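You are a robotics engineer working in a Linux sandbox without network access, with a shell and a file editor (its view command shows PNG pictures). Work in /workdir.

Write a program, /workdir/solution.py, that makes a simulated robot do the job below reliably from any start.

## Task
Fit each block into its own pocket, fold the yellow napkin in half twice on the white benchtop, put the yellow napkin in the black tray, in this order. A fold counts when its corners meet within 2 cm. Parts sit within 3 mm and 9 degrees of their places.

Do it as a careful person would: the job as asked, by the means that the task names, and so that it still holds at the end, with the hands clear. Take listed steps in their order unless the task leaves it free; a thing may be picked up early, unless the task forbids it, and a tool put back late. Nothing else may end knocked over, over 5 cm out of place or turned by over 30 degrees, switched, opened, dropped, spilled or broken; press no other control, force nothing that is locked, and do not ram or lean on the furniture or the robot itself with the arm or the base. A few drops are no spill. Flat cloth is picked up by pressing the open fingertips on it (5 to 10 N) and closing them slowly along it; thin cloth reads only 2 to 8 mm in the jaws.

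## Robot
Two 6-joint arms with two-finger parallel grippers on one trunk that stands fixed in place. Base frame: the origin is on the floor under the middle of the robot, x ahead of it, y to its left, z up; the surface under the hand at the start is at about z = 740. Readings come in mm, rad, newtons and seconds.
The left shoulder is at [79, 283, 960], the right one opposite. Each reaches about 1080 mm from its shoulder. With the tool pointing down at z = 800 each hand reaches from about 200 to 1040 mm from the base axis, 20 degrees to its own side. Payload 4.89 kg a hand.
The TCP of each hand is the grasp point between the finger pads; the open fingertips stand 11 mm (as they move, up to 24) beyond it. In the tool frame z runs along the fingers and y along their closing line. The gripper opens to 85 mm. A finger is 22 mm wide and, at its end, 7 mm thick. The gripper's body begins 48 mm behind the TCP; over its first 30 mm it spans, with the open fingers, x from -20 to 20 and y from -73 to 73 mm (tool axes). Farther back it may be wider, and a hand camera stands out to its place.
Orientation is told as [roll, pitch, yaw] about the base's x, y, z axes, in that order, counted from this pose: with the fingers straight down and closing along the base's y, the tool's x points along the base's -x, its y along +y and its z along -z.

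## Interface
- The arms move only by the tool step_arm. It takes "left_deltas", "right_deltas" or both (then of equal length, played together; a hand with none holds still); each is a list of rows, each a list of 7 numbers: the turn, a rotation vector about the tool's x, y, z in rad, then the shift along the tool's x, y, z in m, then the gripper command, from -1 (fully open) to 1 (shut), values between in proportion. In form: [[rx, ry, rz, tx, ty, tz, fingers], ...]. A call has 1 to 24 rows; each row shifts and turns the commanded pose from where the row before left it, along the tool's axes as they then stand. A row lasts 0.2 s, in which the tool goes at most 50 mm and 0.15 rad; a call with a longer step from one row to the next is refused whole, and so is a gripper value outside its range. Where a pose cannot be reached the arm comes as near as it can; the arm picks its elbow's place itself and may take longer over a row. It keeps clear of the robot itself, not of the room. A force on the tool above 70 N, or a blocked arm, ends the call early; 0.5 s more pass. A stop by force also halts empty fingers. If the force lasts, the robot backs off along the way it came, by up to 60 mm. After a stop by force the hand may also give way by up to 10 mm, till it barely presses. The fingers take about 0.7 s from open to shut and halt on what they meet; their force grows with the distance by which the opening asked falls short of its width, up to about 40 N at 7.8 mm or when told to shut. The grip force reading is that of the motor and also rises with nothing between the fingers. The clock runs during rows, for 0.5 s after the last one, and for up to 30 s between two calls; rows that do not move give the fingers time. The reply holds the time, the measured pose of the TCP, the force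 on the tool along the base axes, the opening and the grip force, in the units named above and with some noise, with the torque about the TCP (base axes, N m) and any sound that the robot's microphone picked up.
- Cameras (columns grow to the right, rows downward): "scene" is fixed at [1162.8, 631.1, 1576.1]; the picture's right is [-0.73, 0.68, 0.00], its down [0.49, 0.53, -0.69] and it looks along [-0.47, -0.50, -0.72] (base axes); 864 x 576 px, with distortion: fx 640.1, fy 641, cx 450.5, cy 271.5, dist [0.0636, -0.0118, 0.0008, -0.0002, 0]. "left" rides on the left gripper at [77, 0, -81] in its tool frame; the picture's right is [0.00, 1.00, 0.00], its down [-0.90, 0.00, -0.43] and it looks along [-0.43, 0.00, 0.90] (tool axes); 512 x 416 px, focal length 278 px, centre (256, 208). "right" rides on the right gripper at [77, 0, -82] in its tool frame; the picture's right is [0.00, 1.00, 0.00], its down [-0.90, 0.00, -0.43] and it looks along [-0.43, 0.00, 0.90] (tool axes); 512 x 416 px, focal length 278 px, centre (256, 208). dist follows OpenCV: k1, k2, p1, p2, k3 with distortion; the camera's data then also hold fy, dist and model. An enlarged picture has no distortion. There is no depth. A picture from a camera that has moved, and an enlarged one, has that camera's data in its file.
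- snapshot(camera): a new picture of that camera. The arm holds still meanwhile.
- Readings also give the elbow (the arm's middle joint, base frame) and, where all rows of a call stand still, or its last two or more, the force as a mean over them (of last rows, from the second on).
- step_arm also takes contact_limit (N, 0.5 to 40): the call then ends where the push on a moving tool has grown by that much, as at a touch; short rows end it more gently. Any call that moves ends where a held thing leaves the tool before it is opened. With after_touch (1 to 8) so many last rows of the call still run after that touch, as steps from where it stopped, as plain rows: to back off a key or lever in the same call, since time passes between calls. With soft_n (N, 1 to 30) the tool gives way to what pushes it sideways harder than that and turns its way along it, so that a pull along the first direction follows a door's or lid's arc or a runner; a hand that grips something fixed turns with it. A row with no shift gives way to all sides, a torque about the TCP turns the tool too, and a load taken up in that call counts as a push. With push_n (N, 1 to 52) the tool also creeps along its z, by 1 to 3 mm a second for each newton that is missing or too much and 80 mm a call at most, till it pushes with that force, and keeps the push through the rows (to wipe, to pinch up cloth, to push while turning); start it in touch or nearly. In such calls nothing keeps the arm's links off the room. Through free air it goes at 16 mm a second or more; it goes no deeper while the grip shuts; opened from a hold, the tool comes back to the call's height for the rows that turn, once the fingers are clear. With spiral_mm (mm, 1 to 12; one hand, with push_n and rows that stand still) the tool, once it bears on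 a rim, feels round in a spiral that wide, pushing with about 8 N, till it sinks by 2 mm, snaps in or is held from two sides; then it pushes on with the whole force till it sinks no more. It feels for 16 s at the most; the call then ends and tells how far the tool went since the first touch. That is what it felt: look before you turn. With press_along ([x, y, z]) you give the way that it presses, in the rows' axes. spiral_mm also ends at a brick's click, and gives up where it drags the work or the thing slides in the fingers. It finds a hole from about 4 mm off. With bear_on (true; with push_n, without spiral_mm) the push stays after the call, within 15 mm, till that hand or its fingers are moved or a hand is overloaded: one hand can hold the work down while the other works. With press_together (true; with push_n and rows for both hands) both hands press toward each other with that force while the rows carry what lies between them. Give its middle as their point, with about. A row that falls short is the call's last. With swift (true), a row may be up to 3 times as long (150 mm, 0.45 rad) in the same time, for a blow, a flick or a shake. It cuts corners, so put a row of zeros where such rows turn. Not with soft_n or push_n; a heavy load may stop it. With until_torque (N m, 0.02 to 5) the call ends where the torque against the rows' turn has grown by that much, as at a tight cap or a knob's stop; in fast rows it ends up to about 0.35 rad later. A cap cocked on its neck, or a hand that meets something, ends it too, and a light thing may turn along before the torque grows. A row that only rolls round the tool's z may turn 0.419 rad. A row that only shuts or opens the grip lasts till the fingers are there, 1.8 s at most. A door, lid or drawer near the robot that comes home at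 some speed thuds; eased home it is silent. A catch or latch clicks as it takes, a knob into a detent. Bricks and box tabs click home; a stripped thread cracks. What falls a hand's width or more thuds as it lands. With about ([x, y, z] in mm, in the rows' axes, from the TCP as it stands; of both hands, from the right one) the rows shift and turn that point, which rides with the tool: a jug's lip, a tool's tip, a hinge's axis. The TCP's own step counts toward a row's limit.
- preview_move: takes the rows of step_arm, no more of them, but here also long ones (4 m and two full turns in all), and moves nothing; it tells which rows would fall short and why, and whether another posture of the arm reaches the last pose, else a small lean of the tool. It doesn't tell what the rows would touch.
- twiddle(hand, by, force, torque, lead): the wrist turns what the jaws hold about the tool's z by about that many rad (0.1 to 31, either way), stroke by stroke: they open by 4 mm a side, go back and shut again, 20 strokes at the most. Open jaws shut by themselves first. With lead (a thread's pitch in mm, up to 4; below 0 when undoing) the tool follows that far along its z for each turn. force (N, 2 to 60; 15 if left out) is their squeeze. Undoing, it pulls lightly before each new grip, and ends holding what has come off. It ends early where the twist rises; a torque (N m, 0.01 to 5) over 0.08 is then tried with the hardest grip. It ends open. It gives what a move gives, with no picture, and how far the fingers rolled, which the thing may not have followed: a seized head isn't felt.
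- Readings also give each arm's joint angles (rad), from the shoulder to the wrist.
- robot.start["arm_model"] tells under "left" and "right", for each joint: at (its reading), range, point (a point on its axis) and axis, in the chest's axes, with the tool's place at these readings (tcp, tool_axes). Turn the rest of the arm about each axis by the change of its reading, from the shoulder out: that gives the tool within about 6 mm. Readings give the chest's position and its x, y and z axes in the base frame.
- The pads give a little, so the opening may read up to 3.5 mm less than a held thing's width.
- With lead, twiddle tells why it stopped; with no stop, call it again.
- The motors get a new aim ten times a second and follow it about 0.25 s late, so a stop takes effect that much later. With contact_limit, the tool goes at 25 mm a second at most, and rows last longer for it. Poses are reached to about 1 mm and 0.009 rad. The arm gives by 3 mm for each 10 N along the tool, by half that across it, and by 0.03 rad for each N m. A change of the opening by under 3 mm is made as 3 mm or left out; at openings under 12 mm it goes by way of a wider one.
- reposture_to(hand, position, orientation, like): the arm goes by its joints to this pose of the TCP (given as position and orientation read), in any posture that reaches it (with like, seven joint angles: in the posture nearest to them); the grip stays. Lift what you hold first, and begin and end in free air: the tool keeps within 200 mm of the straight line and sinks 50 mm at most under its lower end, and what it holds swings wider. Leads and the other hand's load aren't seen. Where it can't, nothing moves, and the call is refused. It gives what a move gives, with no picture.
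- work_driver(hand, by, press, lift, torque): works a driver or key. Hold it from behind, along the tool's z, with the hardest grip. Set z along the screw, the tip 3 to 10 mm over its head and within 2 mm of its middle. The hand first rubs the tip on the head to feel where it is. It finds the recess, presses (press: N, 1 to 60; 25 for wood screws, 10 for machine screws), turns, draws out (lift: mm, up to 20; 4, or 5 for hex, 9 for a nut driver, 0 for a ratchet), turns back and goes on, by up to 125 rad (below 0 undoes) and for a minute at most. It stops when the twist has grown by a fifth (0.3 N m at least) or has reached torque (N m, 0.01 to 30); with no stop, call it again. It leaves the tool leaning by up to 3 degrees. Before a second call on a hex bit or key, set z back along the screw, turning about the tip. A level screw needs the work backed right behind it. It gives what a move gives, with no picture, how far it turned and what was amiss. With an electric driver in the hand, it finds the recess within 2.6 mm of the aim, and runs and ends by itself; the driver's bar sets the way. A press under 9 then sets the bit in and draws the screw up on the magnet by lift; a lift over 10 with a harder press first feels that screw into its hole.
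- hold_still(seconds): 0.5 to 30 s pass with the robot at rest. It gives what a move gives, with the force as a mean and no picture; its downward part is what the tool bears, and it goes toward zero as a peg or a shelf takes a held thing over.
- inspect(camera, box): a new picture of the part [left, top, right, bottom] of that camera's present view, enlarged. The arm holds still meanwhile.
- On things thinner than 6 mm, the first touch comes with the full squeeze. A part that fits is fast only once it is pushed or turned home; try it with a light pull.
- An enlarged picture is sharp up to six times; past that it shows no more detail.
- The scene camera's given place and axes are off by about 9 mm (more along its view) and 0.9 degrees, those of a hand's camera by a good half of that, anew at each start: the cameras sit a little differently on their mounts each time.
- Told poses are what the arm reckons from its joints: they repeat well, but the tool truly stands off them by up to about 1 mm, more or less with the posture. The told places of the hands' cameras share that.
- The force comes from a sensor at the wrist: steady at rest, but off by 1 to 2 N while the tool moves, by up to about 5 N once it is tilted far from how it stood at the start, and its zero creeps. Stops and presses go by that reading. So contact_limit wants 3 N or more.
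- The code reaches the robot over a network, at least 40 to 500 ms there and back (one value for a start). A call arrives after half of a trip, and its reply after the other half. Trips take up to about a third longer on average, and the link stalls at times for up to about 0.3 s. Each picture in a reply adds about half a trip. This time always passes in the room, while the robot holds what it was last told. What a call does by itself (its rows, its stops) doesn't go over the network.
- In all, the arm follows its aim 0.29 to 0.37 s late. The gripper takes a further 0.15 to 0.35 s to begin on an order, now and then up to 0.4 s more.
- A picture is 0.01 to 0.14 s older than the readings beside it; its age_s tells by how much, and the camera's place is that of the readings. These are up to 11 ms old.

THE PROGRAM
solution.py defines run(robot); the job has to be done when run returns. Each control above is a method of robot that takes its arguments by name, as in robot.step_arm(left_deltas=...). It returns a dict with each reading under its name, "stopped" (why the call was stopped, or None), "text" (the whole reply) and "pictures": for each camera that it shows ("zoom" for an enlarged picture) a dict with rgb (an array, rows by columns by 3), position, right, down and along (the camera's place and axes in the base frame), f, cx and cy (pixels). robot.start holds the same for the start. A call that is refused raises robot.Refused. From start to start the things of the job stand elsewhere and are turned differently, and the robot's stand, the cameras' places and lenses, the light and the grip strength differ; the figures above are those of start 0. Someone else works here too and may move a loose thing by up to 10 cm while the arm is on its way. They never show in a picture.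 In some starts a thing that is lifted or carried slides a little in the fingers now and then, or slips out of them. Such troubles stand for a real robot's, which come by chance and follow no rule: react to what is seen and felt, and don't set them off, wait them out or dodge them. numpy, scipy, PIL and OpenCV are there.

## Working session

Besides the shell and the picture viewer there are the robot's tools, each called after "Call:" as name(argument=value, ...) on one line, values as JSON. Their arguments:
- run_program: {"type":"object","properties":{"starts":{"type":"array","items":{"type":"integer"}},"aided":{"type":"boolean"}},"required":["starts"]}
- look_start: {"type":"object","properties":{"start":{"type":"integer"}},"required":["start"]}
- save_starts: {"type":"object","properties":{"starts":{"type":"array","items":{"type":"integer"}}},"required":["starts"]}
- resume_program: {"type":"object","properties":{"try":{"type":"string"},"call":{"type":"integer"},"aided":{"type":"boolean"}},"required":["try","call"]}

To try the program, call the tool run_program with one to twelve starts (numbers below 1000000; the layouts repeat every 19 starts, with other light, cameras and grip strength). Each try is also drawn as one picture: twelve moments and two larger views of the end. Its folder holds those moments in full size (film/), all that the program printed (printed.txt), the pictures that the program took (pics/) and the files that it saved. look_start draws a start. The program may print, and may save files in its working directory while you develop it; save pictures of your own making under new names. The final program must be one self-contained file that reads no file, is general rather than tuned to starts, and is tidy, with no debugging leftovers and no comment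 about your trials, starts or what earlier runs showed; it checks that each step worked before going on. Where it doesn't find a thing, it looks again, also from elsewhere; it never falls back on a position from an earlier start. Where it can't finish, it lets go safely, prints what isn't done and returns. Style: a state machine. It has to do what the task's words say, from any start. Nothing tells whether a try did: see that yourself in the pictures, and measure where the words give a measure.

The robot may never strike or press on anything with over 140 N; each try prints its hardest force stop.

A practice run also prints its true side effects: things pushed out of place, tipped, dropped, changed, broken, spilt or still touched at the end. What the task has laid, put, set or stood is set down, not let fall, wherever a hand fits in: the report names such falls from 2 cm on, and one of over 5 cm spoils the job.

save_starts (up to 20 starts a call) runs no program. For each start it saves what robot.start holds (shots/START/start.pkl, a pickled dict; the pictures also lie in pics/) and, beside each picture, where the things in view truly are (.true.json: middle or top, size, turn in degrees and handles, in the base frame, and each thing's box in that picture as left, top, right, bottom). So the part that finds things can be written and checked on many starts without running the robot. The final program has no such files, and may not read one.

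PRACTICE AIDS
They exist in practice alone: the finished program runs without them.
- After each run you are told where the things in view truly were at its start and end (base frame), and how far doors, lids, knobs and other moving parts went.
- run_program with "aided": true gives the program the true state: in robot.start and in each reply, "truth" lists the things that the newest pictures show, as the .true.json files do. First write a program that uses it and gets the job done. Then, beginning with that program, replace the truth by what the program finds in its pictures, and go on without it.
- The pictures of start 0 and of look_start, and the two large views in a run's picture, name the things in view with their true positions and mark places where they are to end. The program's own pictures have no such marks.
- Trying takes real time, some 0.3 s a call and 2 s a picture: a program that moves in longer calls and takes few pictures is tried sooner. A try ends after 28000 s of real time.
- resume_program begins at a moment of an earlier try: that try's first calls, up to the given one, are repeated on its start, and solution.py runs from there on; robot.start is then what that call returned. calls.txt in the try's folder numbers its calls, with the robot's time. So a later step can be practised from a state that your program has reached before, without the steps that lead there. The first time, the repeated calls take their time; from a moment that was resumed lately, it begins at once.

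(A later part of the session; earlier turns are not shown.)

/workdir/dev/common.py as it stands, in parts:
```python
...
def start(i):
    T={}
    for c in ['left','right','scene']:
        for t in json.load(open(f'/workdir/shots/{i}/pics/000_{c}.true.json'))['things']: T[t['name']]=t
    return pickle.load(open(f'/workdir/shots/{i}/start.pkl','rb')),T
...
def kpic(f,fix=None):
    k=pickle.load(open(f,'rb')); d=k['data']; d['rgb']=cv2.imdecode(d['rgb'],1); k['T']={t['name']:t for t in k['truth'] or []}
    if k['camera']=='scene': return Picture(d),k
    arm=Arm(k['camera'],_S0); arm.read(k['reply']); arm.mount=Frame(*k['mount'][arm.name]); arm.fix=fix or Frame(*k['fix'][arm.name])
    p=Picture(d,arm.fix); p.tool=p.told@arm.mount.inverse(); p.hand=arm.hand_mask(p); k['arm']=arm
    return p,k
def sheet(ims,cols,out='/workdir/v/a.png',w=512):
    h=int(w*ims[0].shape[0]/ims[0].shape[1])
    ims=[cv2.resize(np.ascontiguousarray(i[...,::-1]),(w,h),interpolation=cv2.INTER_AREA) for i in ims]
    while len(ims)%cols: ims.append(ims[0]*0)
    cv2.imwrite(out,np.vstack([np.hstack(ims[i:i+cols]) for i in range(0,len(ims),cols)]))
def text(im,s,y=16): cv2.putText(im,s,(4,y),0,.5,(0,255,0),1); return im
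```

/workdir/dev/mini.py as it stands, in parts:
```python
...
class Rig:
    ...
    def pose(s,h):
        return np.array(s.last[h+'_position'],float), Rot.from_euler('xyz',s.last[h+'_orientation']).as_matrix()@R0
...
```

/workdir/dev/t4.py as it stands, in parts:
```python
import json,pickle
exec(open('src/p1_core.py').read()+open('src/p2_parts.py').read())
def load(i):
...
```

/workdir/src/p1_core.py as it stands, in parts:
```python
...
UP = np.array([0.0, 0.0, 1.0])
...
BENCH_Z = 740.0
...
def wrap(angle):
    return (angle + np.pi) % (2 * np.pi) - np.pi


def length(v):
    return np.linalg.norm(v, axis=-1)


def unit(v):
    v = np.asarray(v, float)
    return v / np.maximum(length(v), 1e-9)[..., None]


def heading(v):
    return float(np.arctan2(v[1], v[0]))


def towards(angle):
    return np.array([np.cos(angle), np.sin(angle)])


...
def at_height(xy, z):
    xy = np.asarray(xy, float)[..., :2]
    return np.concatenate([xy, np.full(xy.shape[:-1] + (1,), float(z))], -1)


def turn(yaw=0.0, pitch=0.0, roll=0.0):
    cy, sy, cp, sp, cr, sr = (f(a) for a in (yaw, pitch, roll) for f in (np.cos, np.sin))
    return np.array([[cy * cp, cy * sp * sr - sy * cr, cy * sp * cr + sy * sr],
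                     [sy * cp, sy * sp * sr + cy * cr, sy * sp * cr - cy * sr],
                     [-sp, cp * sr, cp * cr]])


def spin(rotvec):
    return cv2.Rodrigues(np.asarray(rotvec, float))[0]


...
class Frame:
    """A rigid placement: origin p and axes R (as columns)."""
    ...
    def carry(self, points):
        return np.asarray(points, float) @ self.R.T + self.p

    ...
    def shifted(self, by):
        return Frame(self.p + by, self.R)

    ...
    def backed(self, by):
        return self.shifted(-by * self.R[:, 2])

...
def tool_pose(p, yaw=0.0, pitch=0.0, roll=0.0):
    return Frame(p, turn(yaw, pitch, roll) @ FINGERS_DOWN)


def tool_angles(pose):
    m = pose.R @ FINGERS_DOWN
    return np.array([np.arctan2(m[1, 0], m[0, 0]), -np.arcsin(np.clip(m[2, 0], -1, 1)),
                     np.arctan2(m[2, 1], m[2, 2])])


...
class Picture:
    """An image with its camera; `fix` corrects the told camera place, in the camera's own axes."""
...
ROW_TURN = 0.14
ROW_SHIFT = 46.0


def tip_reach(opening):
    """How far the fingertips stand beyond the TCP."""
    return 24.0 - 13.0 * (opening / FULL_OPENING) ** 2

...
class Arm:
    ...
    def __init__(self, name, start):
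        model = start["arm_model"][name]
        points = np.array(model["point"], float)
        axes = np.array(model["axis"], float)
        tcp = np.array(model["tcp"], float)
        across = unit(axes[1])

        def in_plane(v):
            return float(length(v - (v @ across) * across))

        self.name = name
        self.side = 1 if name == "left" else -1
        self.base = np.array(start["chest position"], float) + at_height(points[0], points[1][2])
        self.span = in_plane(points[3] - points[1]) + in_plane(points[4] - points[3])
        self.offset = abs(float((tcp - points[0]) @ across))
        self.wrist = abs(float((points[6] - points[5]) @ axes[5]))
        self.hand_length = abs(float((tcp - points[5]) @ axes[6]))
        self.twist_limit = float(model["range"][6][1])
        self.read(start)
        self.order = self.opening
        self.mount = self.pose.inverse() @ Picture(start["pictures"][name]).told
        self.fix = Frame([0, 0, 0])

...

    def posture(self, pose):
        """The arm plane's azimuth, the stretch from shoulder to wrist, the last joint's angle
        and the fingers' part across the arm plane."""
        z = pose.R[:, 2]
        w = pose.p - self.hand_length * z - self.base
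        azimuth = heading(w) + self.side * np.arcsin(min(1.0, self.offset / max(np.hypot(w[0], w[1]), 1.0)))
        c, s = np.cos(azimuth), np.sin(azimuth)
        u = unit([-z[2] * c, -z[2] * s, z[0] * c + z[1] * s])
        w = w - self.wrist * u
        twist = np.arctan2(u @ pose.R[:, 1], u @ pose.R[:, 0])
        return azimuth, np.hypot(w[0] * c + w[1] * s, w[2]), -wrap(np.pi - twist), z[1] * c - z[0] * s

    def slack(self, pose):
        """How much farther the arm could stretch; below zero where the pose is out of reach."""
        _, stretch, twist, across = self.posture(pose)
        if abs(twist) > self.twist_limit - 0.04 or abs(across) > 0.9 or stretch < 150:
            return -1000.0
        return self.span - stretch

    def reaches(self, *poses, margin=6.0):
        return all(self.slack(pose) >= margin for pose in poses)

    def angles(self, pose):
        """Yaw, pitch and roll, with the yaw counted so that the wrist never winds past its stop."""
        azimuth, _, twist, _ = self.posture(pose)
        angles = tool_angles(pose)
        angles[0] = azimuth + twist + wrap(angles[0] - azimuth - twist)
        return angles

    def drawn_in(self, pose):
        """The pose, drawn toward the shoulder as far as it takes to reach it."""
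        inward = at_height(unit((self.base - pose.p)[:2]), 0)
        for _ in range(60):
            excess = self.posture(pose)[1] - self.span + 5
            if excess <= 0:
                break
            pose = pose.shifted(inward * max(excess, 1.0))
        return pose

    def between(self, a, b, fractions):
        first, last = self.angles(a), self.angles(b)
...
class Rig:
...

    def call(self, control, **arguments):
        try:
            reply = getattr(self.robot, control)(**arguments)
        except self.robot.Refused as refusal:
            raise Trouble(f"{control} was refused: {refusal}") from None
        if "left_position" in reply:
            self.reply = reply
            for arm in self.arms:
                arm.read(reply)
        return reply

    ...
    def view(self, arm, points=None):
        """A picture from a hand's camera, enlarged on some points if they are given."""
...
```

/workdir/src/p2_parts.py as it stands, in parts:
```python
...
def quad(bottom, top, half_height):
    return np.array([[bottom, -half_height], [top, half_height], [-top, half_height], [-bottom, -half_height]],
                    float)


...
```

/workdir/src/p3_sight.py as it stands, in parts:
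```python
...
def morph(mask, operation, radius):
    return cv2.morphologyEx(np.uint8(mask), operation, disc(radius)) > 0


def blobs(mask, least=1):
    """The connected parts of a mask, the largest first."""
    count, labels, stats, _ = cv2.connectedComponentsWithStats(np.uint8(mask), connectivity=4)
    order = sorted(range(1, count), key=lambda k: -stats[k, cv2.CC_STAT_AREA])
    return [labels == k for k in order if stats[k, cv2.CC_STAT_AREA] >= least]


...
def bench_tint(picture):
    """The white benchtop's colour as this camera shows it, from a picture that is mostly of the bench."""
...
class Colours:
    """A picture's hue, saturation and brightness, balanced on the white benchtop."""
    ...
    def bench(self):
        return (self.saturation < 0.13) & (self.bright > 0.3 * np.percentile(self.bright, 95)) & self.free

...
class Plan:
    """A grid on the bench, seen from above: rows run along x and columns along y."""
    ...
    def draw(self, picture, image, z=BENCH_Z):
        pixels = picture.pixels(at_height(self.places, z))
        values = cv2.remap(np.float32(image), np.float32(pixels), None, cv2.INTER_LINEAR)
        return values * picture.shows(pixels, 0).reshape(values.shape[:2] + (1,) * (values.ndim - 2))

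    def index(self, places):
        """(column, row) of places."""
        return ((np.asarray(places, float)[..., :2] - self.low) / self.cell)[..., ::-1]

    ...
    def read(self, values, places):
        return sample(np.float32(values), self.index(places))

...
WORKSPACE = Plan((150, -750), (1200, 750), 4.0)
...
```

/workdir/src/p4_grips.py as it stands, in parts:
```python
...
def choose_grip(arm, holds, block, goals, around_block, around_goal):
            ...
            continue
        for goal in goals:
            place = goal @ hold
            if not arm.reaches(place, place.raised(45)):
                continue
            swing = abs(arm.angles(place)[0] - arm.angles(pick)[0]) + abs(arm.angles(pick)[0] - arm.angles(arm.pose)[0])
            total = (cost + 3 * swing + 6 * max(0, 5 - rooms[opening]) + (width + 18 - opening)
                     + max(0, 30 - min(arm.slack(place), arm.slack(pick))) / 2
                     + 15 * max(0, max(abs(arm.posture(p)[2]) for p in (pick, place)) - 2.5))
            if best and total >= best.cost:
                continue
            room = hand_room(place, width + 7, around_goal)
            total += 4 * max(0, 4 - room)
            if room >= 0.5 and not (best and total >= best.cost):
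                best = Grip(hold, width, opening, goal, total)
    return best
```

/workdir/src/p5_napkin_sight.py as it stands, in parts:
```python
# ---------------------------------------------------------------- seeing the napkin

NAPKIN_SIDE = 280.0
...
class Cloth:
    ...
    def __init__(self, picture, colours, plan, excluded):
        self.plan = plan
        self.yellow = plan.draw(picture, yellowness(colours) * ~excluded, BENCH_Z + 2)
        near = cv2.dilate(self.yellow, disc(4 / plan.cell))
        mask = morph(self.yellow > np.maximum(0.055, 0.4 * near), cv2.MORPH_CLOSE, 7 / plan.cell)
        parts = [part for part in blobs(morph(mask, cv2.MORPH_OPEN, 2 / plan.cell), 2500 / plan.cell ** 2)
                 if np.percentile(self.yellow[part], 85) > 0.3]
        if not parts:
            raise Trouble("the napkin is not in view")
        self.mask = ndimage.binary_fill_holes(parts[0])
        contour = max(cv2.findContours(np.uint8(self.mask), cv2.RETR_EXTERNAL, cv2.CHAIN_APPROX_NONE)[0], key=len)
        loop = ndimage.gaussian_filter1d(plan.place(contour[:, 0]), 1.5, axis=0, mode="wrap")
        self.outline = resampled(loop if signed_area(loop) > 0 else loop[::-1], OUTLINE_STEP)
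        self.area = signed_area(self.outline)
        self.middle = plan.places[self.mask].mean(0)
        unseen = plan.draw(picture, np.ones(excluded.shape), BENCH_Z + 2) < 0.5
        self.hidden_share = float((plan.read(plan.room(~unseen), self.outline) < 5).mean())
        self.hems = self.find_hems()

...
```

View /workdir/v/a.png

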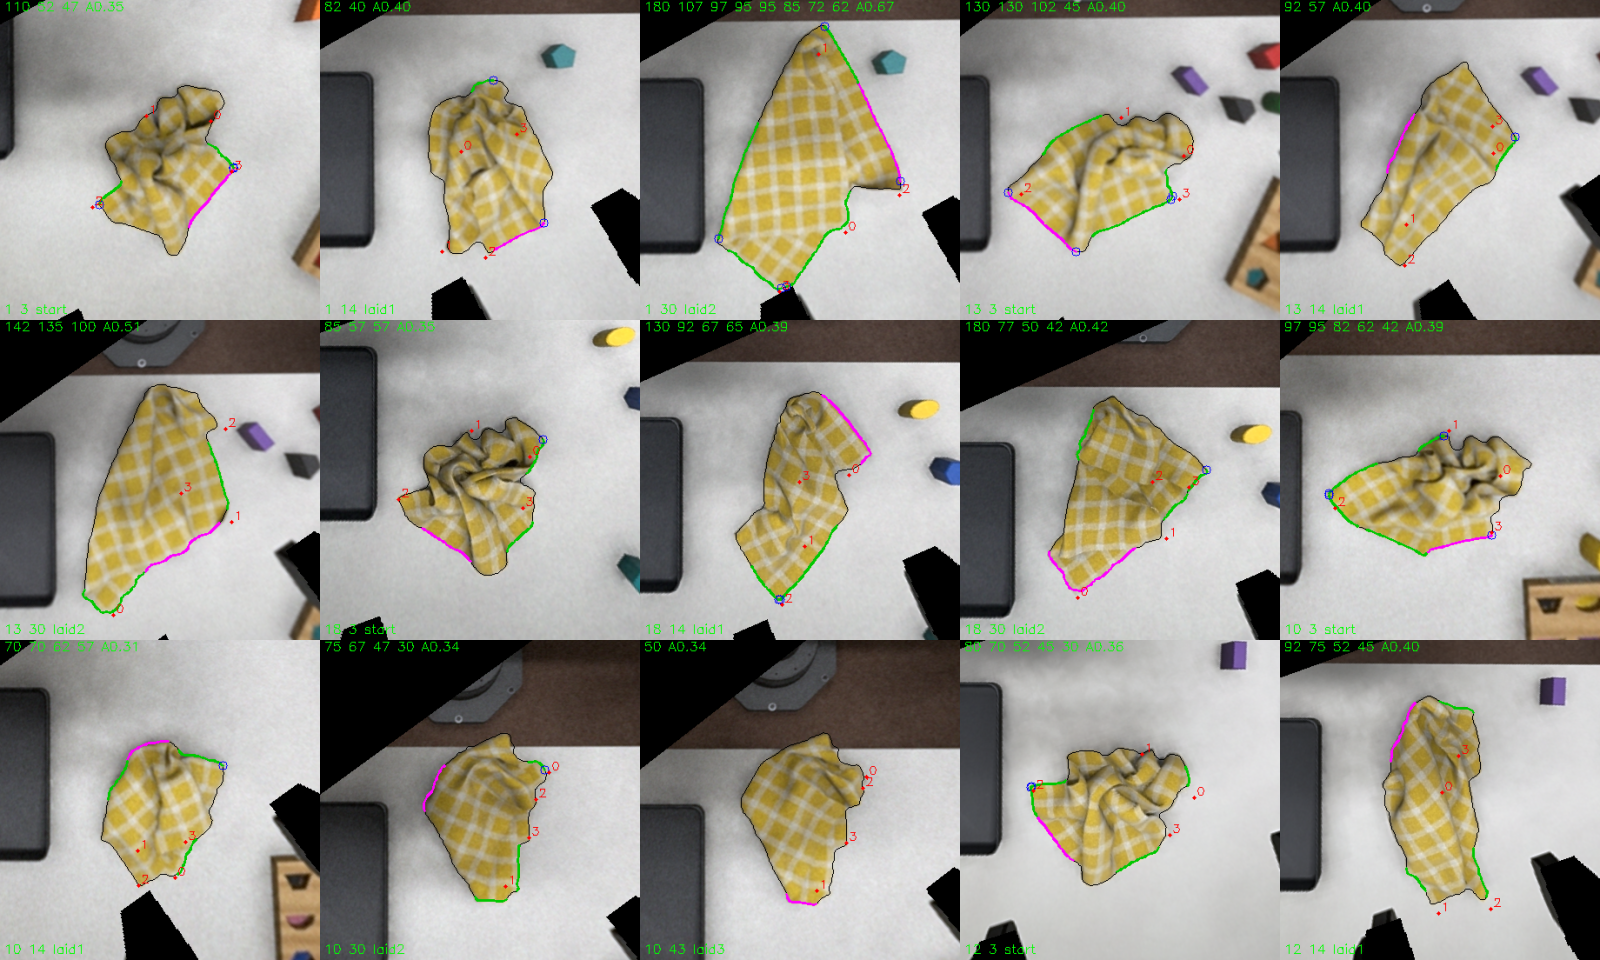

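```bash
cd /workdir; cat > dev/u4.py <<'E'
exec(open('dev/common.py').read())
ims=[]
P=Plan((100,-750),(1300,750),5.0)
for i in range(19):
    s,T=start(i); p=Picture(s['pictures']['scene']); tint=bench_tint(p)
    im=P.draw(p,p.rgb/tint); im=np.uint8(np.clip(im*225/np.percentile(im,98),0,255)); ims.append(text(im,str(i)))
sheet(ims,5,w=300)
E
python3 dev/u4.py
```

```text
(no output)
```

View /workdir/v/a.png

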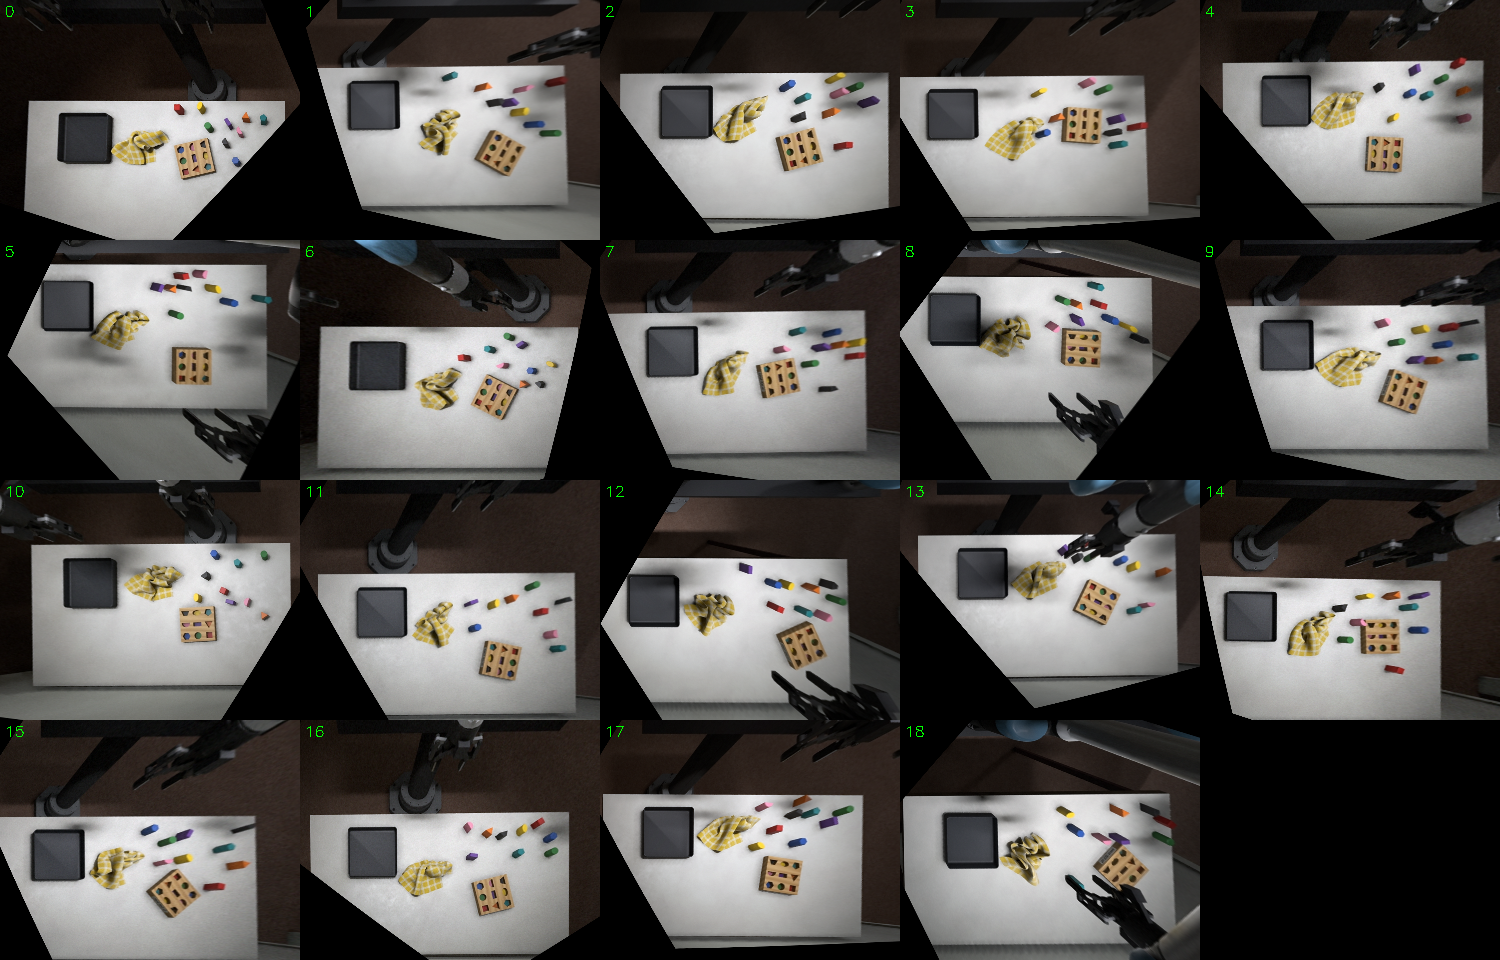

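```bash
cd /workdir; python3 - <<'E'
import re
s=open('src/p1_core.py').read()
s=s.replace('''        self.span = in_plane(points[3] - points[1]) + in_plane(points[4] - points[3])
''','''        self.upper, self.fore = in_plane(points[3] - points[1]), in_plane(points[4] - points[3])
        self.span = self.upper + self.fore
''')
s=s.replace('''    def posture(self, pose):
        """The arm plane's azimuth, the stretch from shoulder to wrist, the last joint's angle
        and the fingers' part across the arm plane."""
        z = pose.R[:, 2]
        w = pose.p - self.hand_length * z - self.base
        azimuth = heading(w) + self.side * np.arcsin(min(1.0, self.offset / max(np.hypot(w[0], w[1]), 1.0)))
        c, s = np.cos(azimuth), np.sin(azimuth)
        u = unit([-z[2] * c, -z[2] * s, z[0] * c + z[1] * s])
        w = w - self.wrist * u
        twist = np.arctan2(u @ pose.R[:, 1], u @ pose.R[:, 0])
        return azimuth, np.hypot(w[0] * c + w[1] * s, w[2]), -wrap(np.pi - twist), z[1] * c - z[0] * s

    def slack(self, pose):
        """How much farther the arm could stretch; below zero where the pose is out of reach."""
        _, stretch, twist, across = self.posture(pose)
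        if abs(twist) > self.twist_limit - 0.04 or abs(across) > 0.9 or stretch < 150:
            return -1000.0
        return self.span - stretch
''','''    def posture(self, pose):
        """The arm plane's azimuth, the stretch from shoulder to wrist, the last joint's angle, the
        fingers' part across the arm plane and the place of the middle wrist joint."""
        z = pose.R[:, 2]
        w = pose.p - self.hand_length * z - self.base
        azimuth = heading(w) + self.side * np.arcsin(min(1.0, self.offset / max(np.hypot(w[0], w[1]), 1.0)))
        c, s = np.cos(azimuth), np.sin(azimuth)
        u = unit([-z[2] * c, -z[2] * s, z[0] * c + z[1] * s])
        w = w - self.wrist * u
        twist = -wrap(np.pi - np.arctan2(u @ pose.R[:, 1], u @ pose.R[:, 0]))
        return Posture(azimuth, np.hypot(w[0] * c + w[1] * s, w[2]), twist, z[1] * c - z[0] * s, self.base + w)

    def slack(self, pose):
        """How much farther the arm could stretch; below zero where the pose is out of reach."""
        posture = self.posture(pose)
        if abs(posture.twist) > self.twist_limit - 0.04 or abs(posture.across) > 0.9 or posture.stretch < 150:
            return -1000.0
        return self.span - posture.stretch

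    def bulk(self, pose):
        """Balls (x, y, z, radius) that enclose the hand, the wrist and the forearm."""
        posture = self.posture(pose)
        out = at_height(towards(posture.azimuth), 0)
        root = posture.wrist + self.side * self.offset * np.cross(UP, out)
        rise = np.arctan2((root - self.base)[2], (root - self.base) @ out)
        rise += np.arccos(np.clip((self.upper ** 2 + posture.stretch ** 2 - self.fore ** 2)
                                  / (2 * self.upper * posture.stretch), -1, 1))
        elbow = self.base + self.upper * (np.cos(rise) * out + np.sin(rise) * UP)
        joints = [pose.backed(self.hand_length).p, posture.wrist, root, elbow]
        links = np.vstack([np.linspace(a, b, n) for a, b, n in zip(joints, joints[1:], (3, 4, 9))])
        return np.vstack([np.c_[pose.carry(HAND_BALLS[:, :3]), HAND_BALLS[:, 3]], np.c_[links, np.full(16, 56)]])

    def leaning_out(self, pose, pivot):
        """The pose, leant about a point toward the shoulder as little as it takes to reach it."""
        axis = np.cross(at_height(towards(self.posture(pose).azimuth), 0), UP)
        for lean in np.arange(0, 1.3, 0.05):
            leant = Frame(pivot, spin(lean * axis)) @ pose.shifted(-pivot)
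            if self.posture(leant).stretch < self.span - 15:
                break
        return leant

    def facing(self, target, distance, yaw=None):
        """A pose from which the camera has a good view of a target."""
        yaw = self.posture(tool_pose(target)).azimuth if yaw is None else yaw
        return self.leaning_out(tool_pose(target, yaw).backed(distance), np.asarray(target, float))
''')
s=s.replace('''        azimuth, _, twist, _ = self.posture(pose)
        angles = tool_angles(pose)
        angles[0] = azimuth + twist + wrap(angles[0] - azimuth - twist)
''','''        posture, angles = self.posture(pose), tool_angles(pose)
        angles[0] = posture.azimuth + posture.twist + wrap(angles[0] - posture.azimuth - posture.twist)
''')
s=s.replace("excess = self.posture(pose)[1] - self.span + 5","excess = self.posture(pose).stretch - self.span + 5")
s=s.replace('''ROW_SHIFT = 46.0
''','''ROW_SHIFT = 46.0
HAND_BALLS = np.array([(0, y, z, r) for y, z, r in ((22, 8, 16), (34, -25, 22), (36, -62, 32)) for y in (-y, y)]
                      + [(0, 0, -100, 45), (0, 0, -150, 45), (0, 0, -195, 45), (80, 0, -88, 36), (-48, 0, -110, 34)])

Posture = namedtuple("Posture", "azimuth stretch twist across wrist")
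''')
s=s.replace('''    def call(self, control''','''    def arm_gap(self, poses):
        """The room between the two arms, with one or both at the given poses."""
        a, b = (arm.bulk(poses.get(arm, arm.pose)) for arm in self.arms)
        return float((length(a[:, None, :3] - b[:, :3]) - a[:, None, 3] - b[:, 3]).min())

    def call(self, control''')
open('src/p1_core.py','w').write(s)
s=open('src/p4_grips.py').read()
s=s.replace("abs(arm.posture(p)[2])","abs(arm.posture(p).twist)")
open('src/p4_grips.py','w').write(s)
s=open('src/p5_napkin_sight.py').read()
s=s.replace("np.maximum(0.055, 0.4 * near), cv2.MORPH_CLOSE, 7 / plan.cell","np.maximum(0.05, 0.3 * near), cv2.MORPH_CLOSE, 11 / plan.cell")
s=s.replace('''# ---------------------------------------------------------------- seeing the napkin
''','''# ---------------------------------------------------------------- seeing the tray and the bench

TRAY_HALF = 120.0
TRAY_HEIGHT = 30.0
TRAY_FLOOR = 4.0
TRAY_OUTLINE = quad(TRAY_HALF, TRAY_HALF, TRAY_HALF)
TRAY_POINTS = np.vstack([at_height(np.linspace(a, b, 40), z) for z in (15, TRAY_HEIGHT)
                         for a, b in zip(TRAY_OUTLINE, np.roll(TRAY_OUTLINE, -1, 0))])


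def spot_tray(picture, colours):
    """The frame at the middle of the tray's underside, from a dark square of its size; None if there is none."""
    for ratio in (0.4, 0.3, 0.5):
        dark = (colours.bright < ratio * np.percentile(colours.bright, 95)) & colours.free
        dark = WORKSPACE.draw(picture, dark, BENCH_Z + 0.7 * TRAY_HEIGHT) > 0.5
        for blob in blobs(morph(dark, cv2.MORPH_OPEN, 24 / WORKSPACE.cell), 2500):
            middle, sides, angle = cv2.minAreaRect(np.float32(WORKSPACE.places[blob]))
            if abs(np.array(sides) - 2 * TRAY_HALF).max() < 35 and blob.sum() * WORKSPACE.cell ** 2 > 0.85 * np.prod(sides):
                return Frame(at_height(middle, BENCH_Z), turn(wrap(4 * np.radians(angle)) / 4))
    return None


def bench_front(picture, colours):
    """The x at which the white benchtop begins; None if its front edge is not in view."""
    bright = WORKSPACE.draw(picture, colours.bright / np.percentile(colours.bright, 95))
    pale = WORKSPACE.draw(picture, colours.bench()) > 0.5
    rise = pale[5:] & (bright[:-5] > 0) & (bright[5:] > 1.8 * bright[:-5])
    rise &= (np.cumsum(pale & (bright > 0.5), 0) < 3)[:-5]
    votes = np.convolve(rise.sum(1), np.ones(5), "same")
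    return float(WORKSPACE.low[0] + WORKSPACE.cell * (votes.argmax() + 2.5)) if votes.max() > 200 else None


# ---------------------------------------------------------------- seeing the napkin
''')
open('src/p5_napkin_sight.py','w').write(s)
E
cat > dev/u5.py <<'E'
exec(open('dev/common.py').read())
def chk(p,tint,T):
    C=Colours(p,tint); t=spot_tray(p,C); f=bench_front(p,C); tr=np.array(T['kit tray']['top'])
    return (None if t is None else ((t.p-tr)[:2].round().tolist(),round(np.degrees(t.yaw))), None if f is None else round(f-tr[0]+190))
for i in range(19):
    s,T=start(i); print(i,*[chk(Picture(s['pictures'][c]),bench_tint(Picture(s['pictures'][c])),T) for c in ('scene','right','left')])
for f in sorted(glob.glob('runs/005*/k/003.pkl')):
    p,k=kpic(f); s,T=start(int(f.split('start')[1].split('/')[0])); print(f,chk(p,bench_tint(p),T))
E
python3 dev/u5.py
```

```text
0 (([28.0, 33.0], 0), 20) (None, -12) (None, -8)
1 (([7.0, -13.0], 2), -2) (None, -10) (None, None)
2 (([0.0, 5.0], 0), -16) (None, -16) (None, None)
3 (([10.0, -17.0], 0), -4) (None, -8) (None, None)
4 (([-12.0, 9.0], 0), -26) (None, -6) (None, None)
5 (([2.0, 11.0], 0), -10) (None, 306) (None, None)
6 (([8.0, 3.0], 0), 2) (None, -10) (None, -10)
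7 (([-8.0, -19.0], 0), -24) (None, -4) (None, -12)
8 (None, 4) (None, 316) (None, None)
9 (None, -6) (None, -10) (None, None)
10 (([-2.0, 9.0], 0), -14) (([-0.0, 7.0], 0), -2) (None, -14)
11 (([-2.0, -15.0], 0), -16) (None, -4) (None, -4)
12 (([14.0, -11.0], 0), 8) (([-12.0, 3.0], 0), None) (None, None)
13 (None, -8) (None, 320) (None, None)
14 (([12.0, -29.0], 0), 8) (None, -4) (None, -8)
15 (([8.0, 7.0], 0), 0) (None, -4) (None, -8)
16 (([0.0, -6.0], 1), -16) (None, -16) (None, -4)
17 (([0.0, 7.0], 0), -8) (([16.0, -11.0], 0), -4) (None, -8)
18 (([10.0, 19.0], 0), -8) (None, -12) (None, None)
runs/005_start1/k/003.pkl (None, -18)
runs/005_start10/k/003.pkl (([4.0, 9.0], 0), -2)
runs/005_start12/k/003.pkl (([-6.0, -5.0], 0), -12)
runs/005_start13/k/003.pkl (([6.0, -13.0], 0), -12)
runs/005_start18/k/003.pkl (([-4.0, -5.0], 0), -12)
runs/005_start5/k/003.pkl (None, -10)
runs/005_start8/k/003.pkl (([-2.0, -3.0], 0), -12)
```

```bash
cd /workdir; python3 - <<'E'
s=open('src/p5_napkin_sight.py').read()
a=s.index('def spot_tray'); b=s.index('# ---------------------------------------------------------------- seeing the napkin')
s=s[:a]+'''def spot_tray(picture, colours):
    """The frame at the middle of the tray's underside, from a dark square in a lighter surround; None if
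    there is none in view."""
    dark = colours.bright < 0.42 * np.percentile(colours.bright, 95)
    layer = WORKSPACE.draw(picture, np.where(dark, 1, -1), BENCH_Z + 0.7 * TRAY_HEIGHT)
    offsets = Plan((-216, -216), (217, 217), WORKSPACE.cell).places
    best = (1.4, None)
    for yaw in np.radians(np.arange(-45, 45, 3)):
        out = np.abs(offsets @ turn(yaw)[:2, :2]).max(-1) - TRAY_HALF
        inner, ring_ = (out <= 0) & (out > -60), (out > 0) & (out < 28)
        score = cv2.filter2D(layer, -1, inner / inner.sum() - ring_ / ring_.sum(), borderType=cv2.BORDER_CONSTANT)
        if score.max() > best[0]:
            best = (score.max(), Frame(at_height(WORKSPACE.places.reshape(-1, 2)[score.argmax()], BENCH_Z), turn(yaw)))
    return best[1]


def bench_front(picture, colours):
    """The x at which the white benchtop begins; None if its front edge is not in view."""
    bright = WORKSPACE.draw(picture, colours.bright / np.percentile(colours.bright, 95))
    pale = (WORKSPACE.draw(picture, colours.bench()) > 0.5) & (bright > 0.45)
    first = pale.argmax(0)
    before = bright[np.maximum(first - 5, 0), np.arange(len(first))]
    rows = first[(first > 5) & (before > 0) & (before < 0.3)]
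    votes = np.convolve(np.bincount(rows, minlength=8), np.ones(7), "same")
    if votes.max() < 75:
        return None
    return float(WORKSPACE.low[0] + WORKSPACE.cell * (np.median(rows[np.abs(rows - votes.argmax()) <= 4]) - 0.5))


'''.replace('ring_','outer')+s[b:]
open('src/p5_napkin_sight.py','w').write(s)
E
python3 dev/u5.py
```

```text
0 (([28.0, 29.0], 0), 20) (([-4.0, 5.0], 0), -8) (None, -8)
1 (([10.0, -13.0], 0), -2) (None, None) (None, None)
2 (([-4.0, 5.0], 0), -16) (None, -16) (None, None)
3 (([8.0, -17.0], 0), 0) (([0.0, -1.0], 0), -8) (None, None)
4 (([-6.0, 9.0], 0), -22) (None, None) (None, None)
5 (([2.0, 13.0], 0), -10) (None, None) (None, None)
6 (([10.0, -11.0], 0), 2) (([-2.0, 5.0], 0), -10) (None, -10)
7 (([-8.0, -17.0], 0), -24) (None, -4) (None, -12)
8 (None, 0) (None, None) (None, None)
9 (([6.0, 9.0], 0), -6) (None, None) (None, None)
10 (([-2.0, 11.0], 0), -14) (([6.0, 3.0], 0), -2) (None, -14)
11 (([-4.0, -15.0], 0), -16) (([0.0, -3.0], 0), -8) (None, -4)
12 (([20.0, -9.0], 0), 8) (([-8.0, -1.0], 0), None) (None, None)
13 (([4.0, -11.0], 0), -8) (None, None) (None, None)
14 (([12.0, -25.0], 0), 8) (None, -4) (None, -8)
15 (([12.0, 11.0], 0), 0) (([4.0, -5.0], 0), -4) (None, -8)
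16 (([0.0, -5.0], 0), -16) (([-8.0, -1.0], 0), -16) (None, None)
17 (([0.0, 9.0], 0), -8) (([12.0, -3.0], 0), -4) (None, -8)
18 (None, -4) (([-4.0, 1.0], 0), None) (None, None)
runs/005_start1/k/003.pkl (None, None)
runs/005_start10/k/003.pkl (None, -2)
runs/005_start12/k/003.pkl (([-4.0, -5.0], 0), -12)
runs/005_start13/k/003.pkl (None, -12)
runs/005_start18/k/003.pkl (([-4.0, -3.0], 0), None)
runs/005_start5/k/003.pkl (None, -10)
runs/005_start8/k/003.pkl (([0.0, -1.0], 0), None)
```

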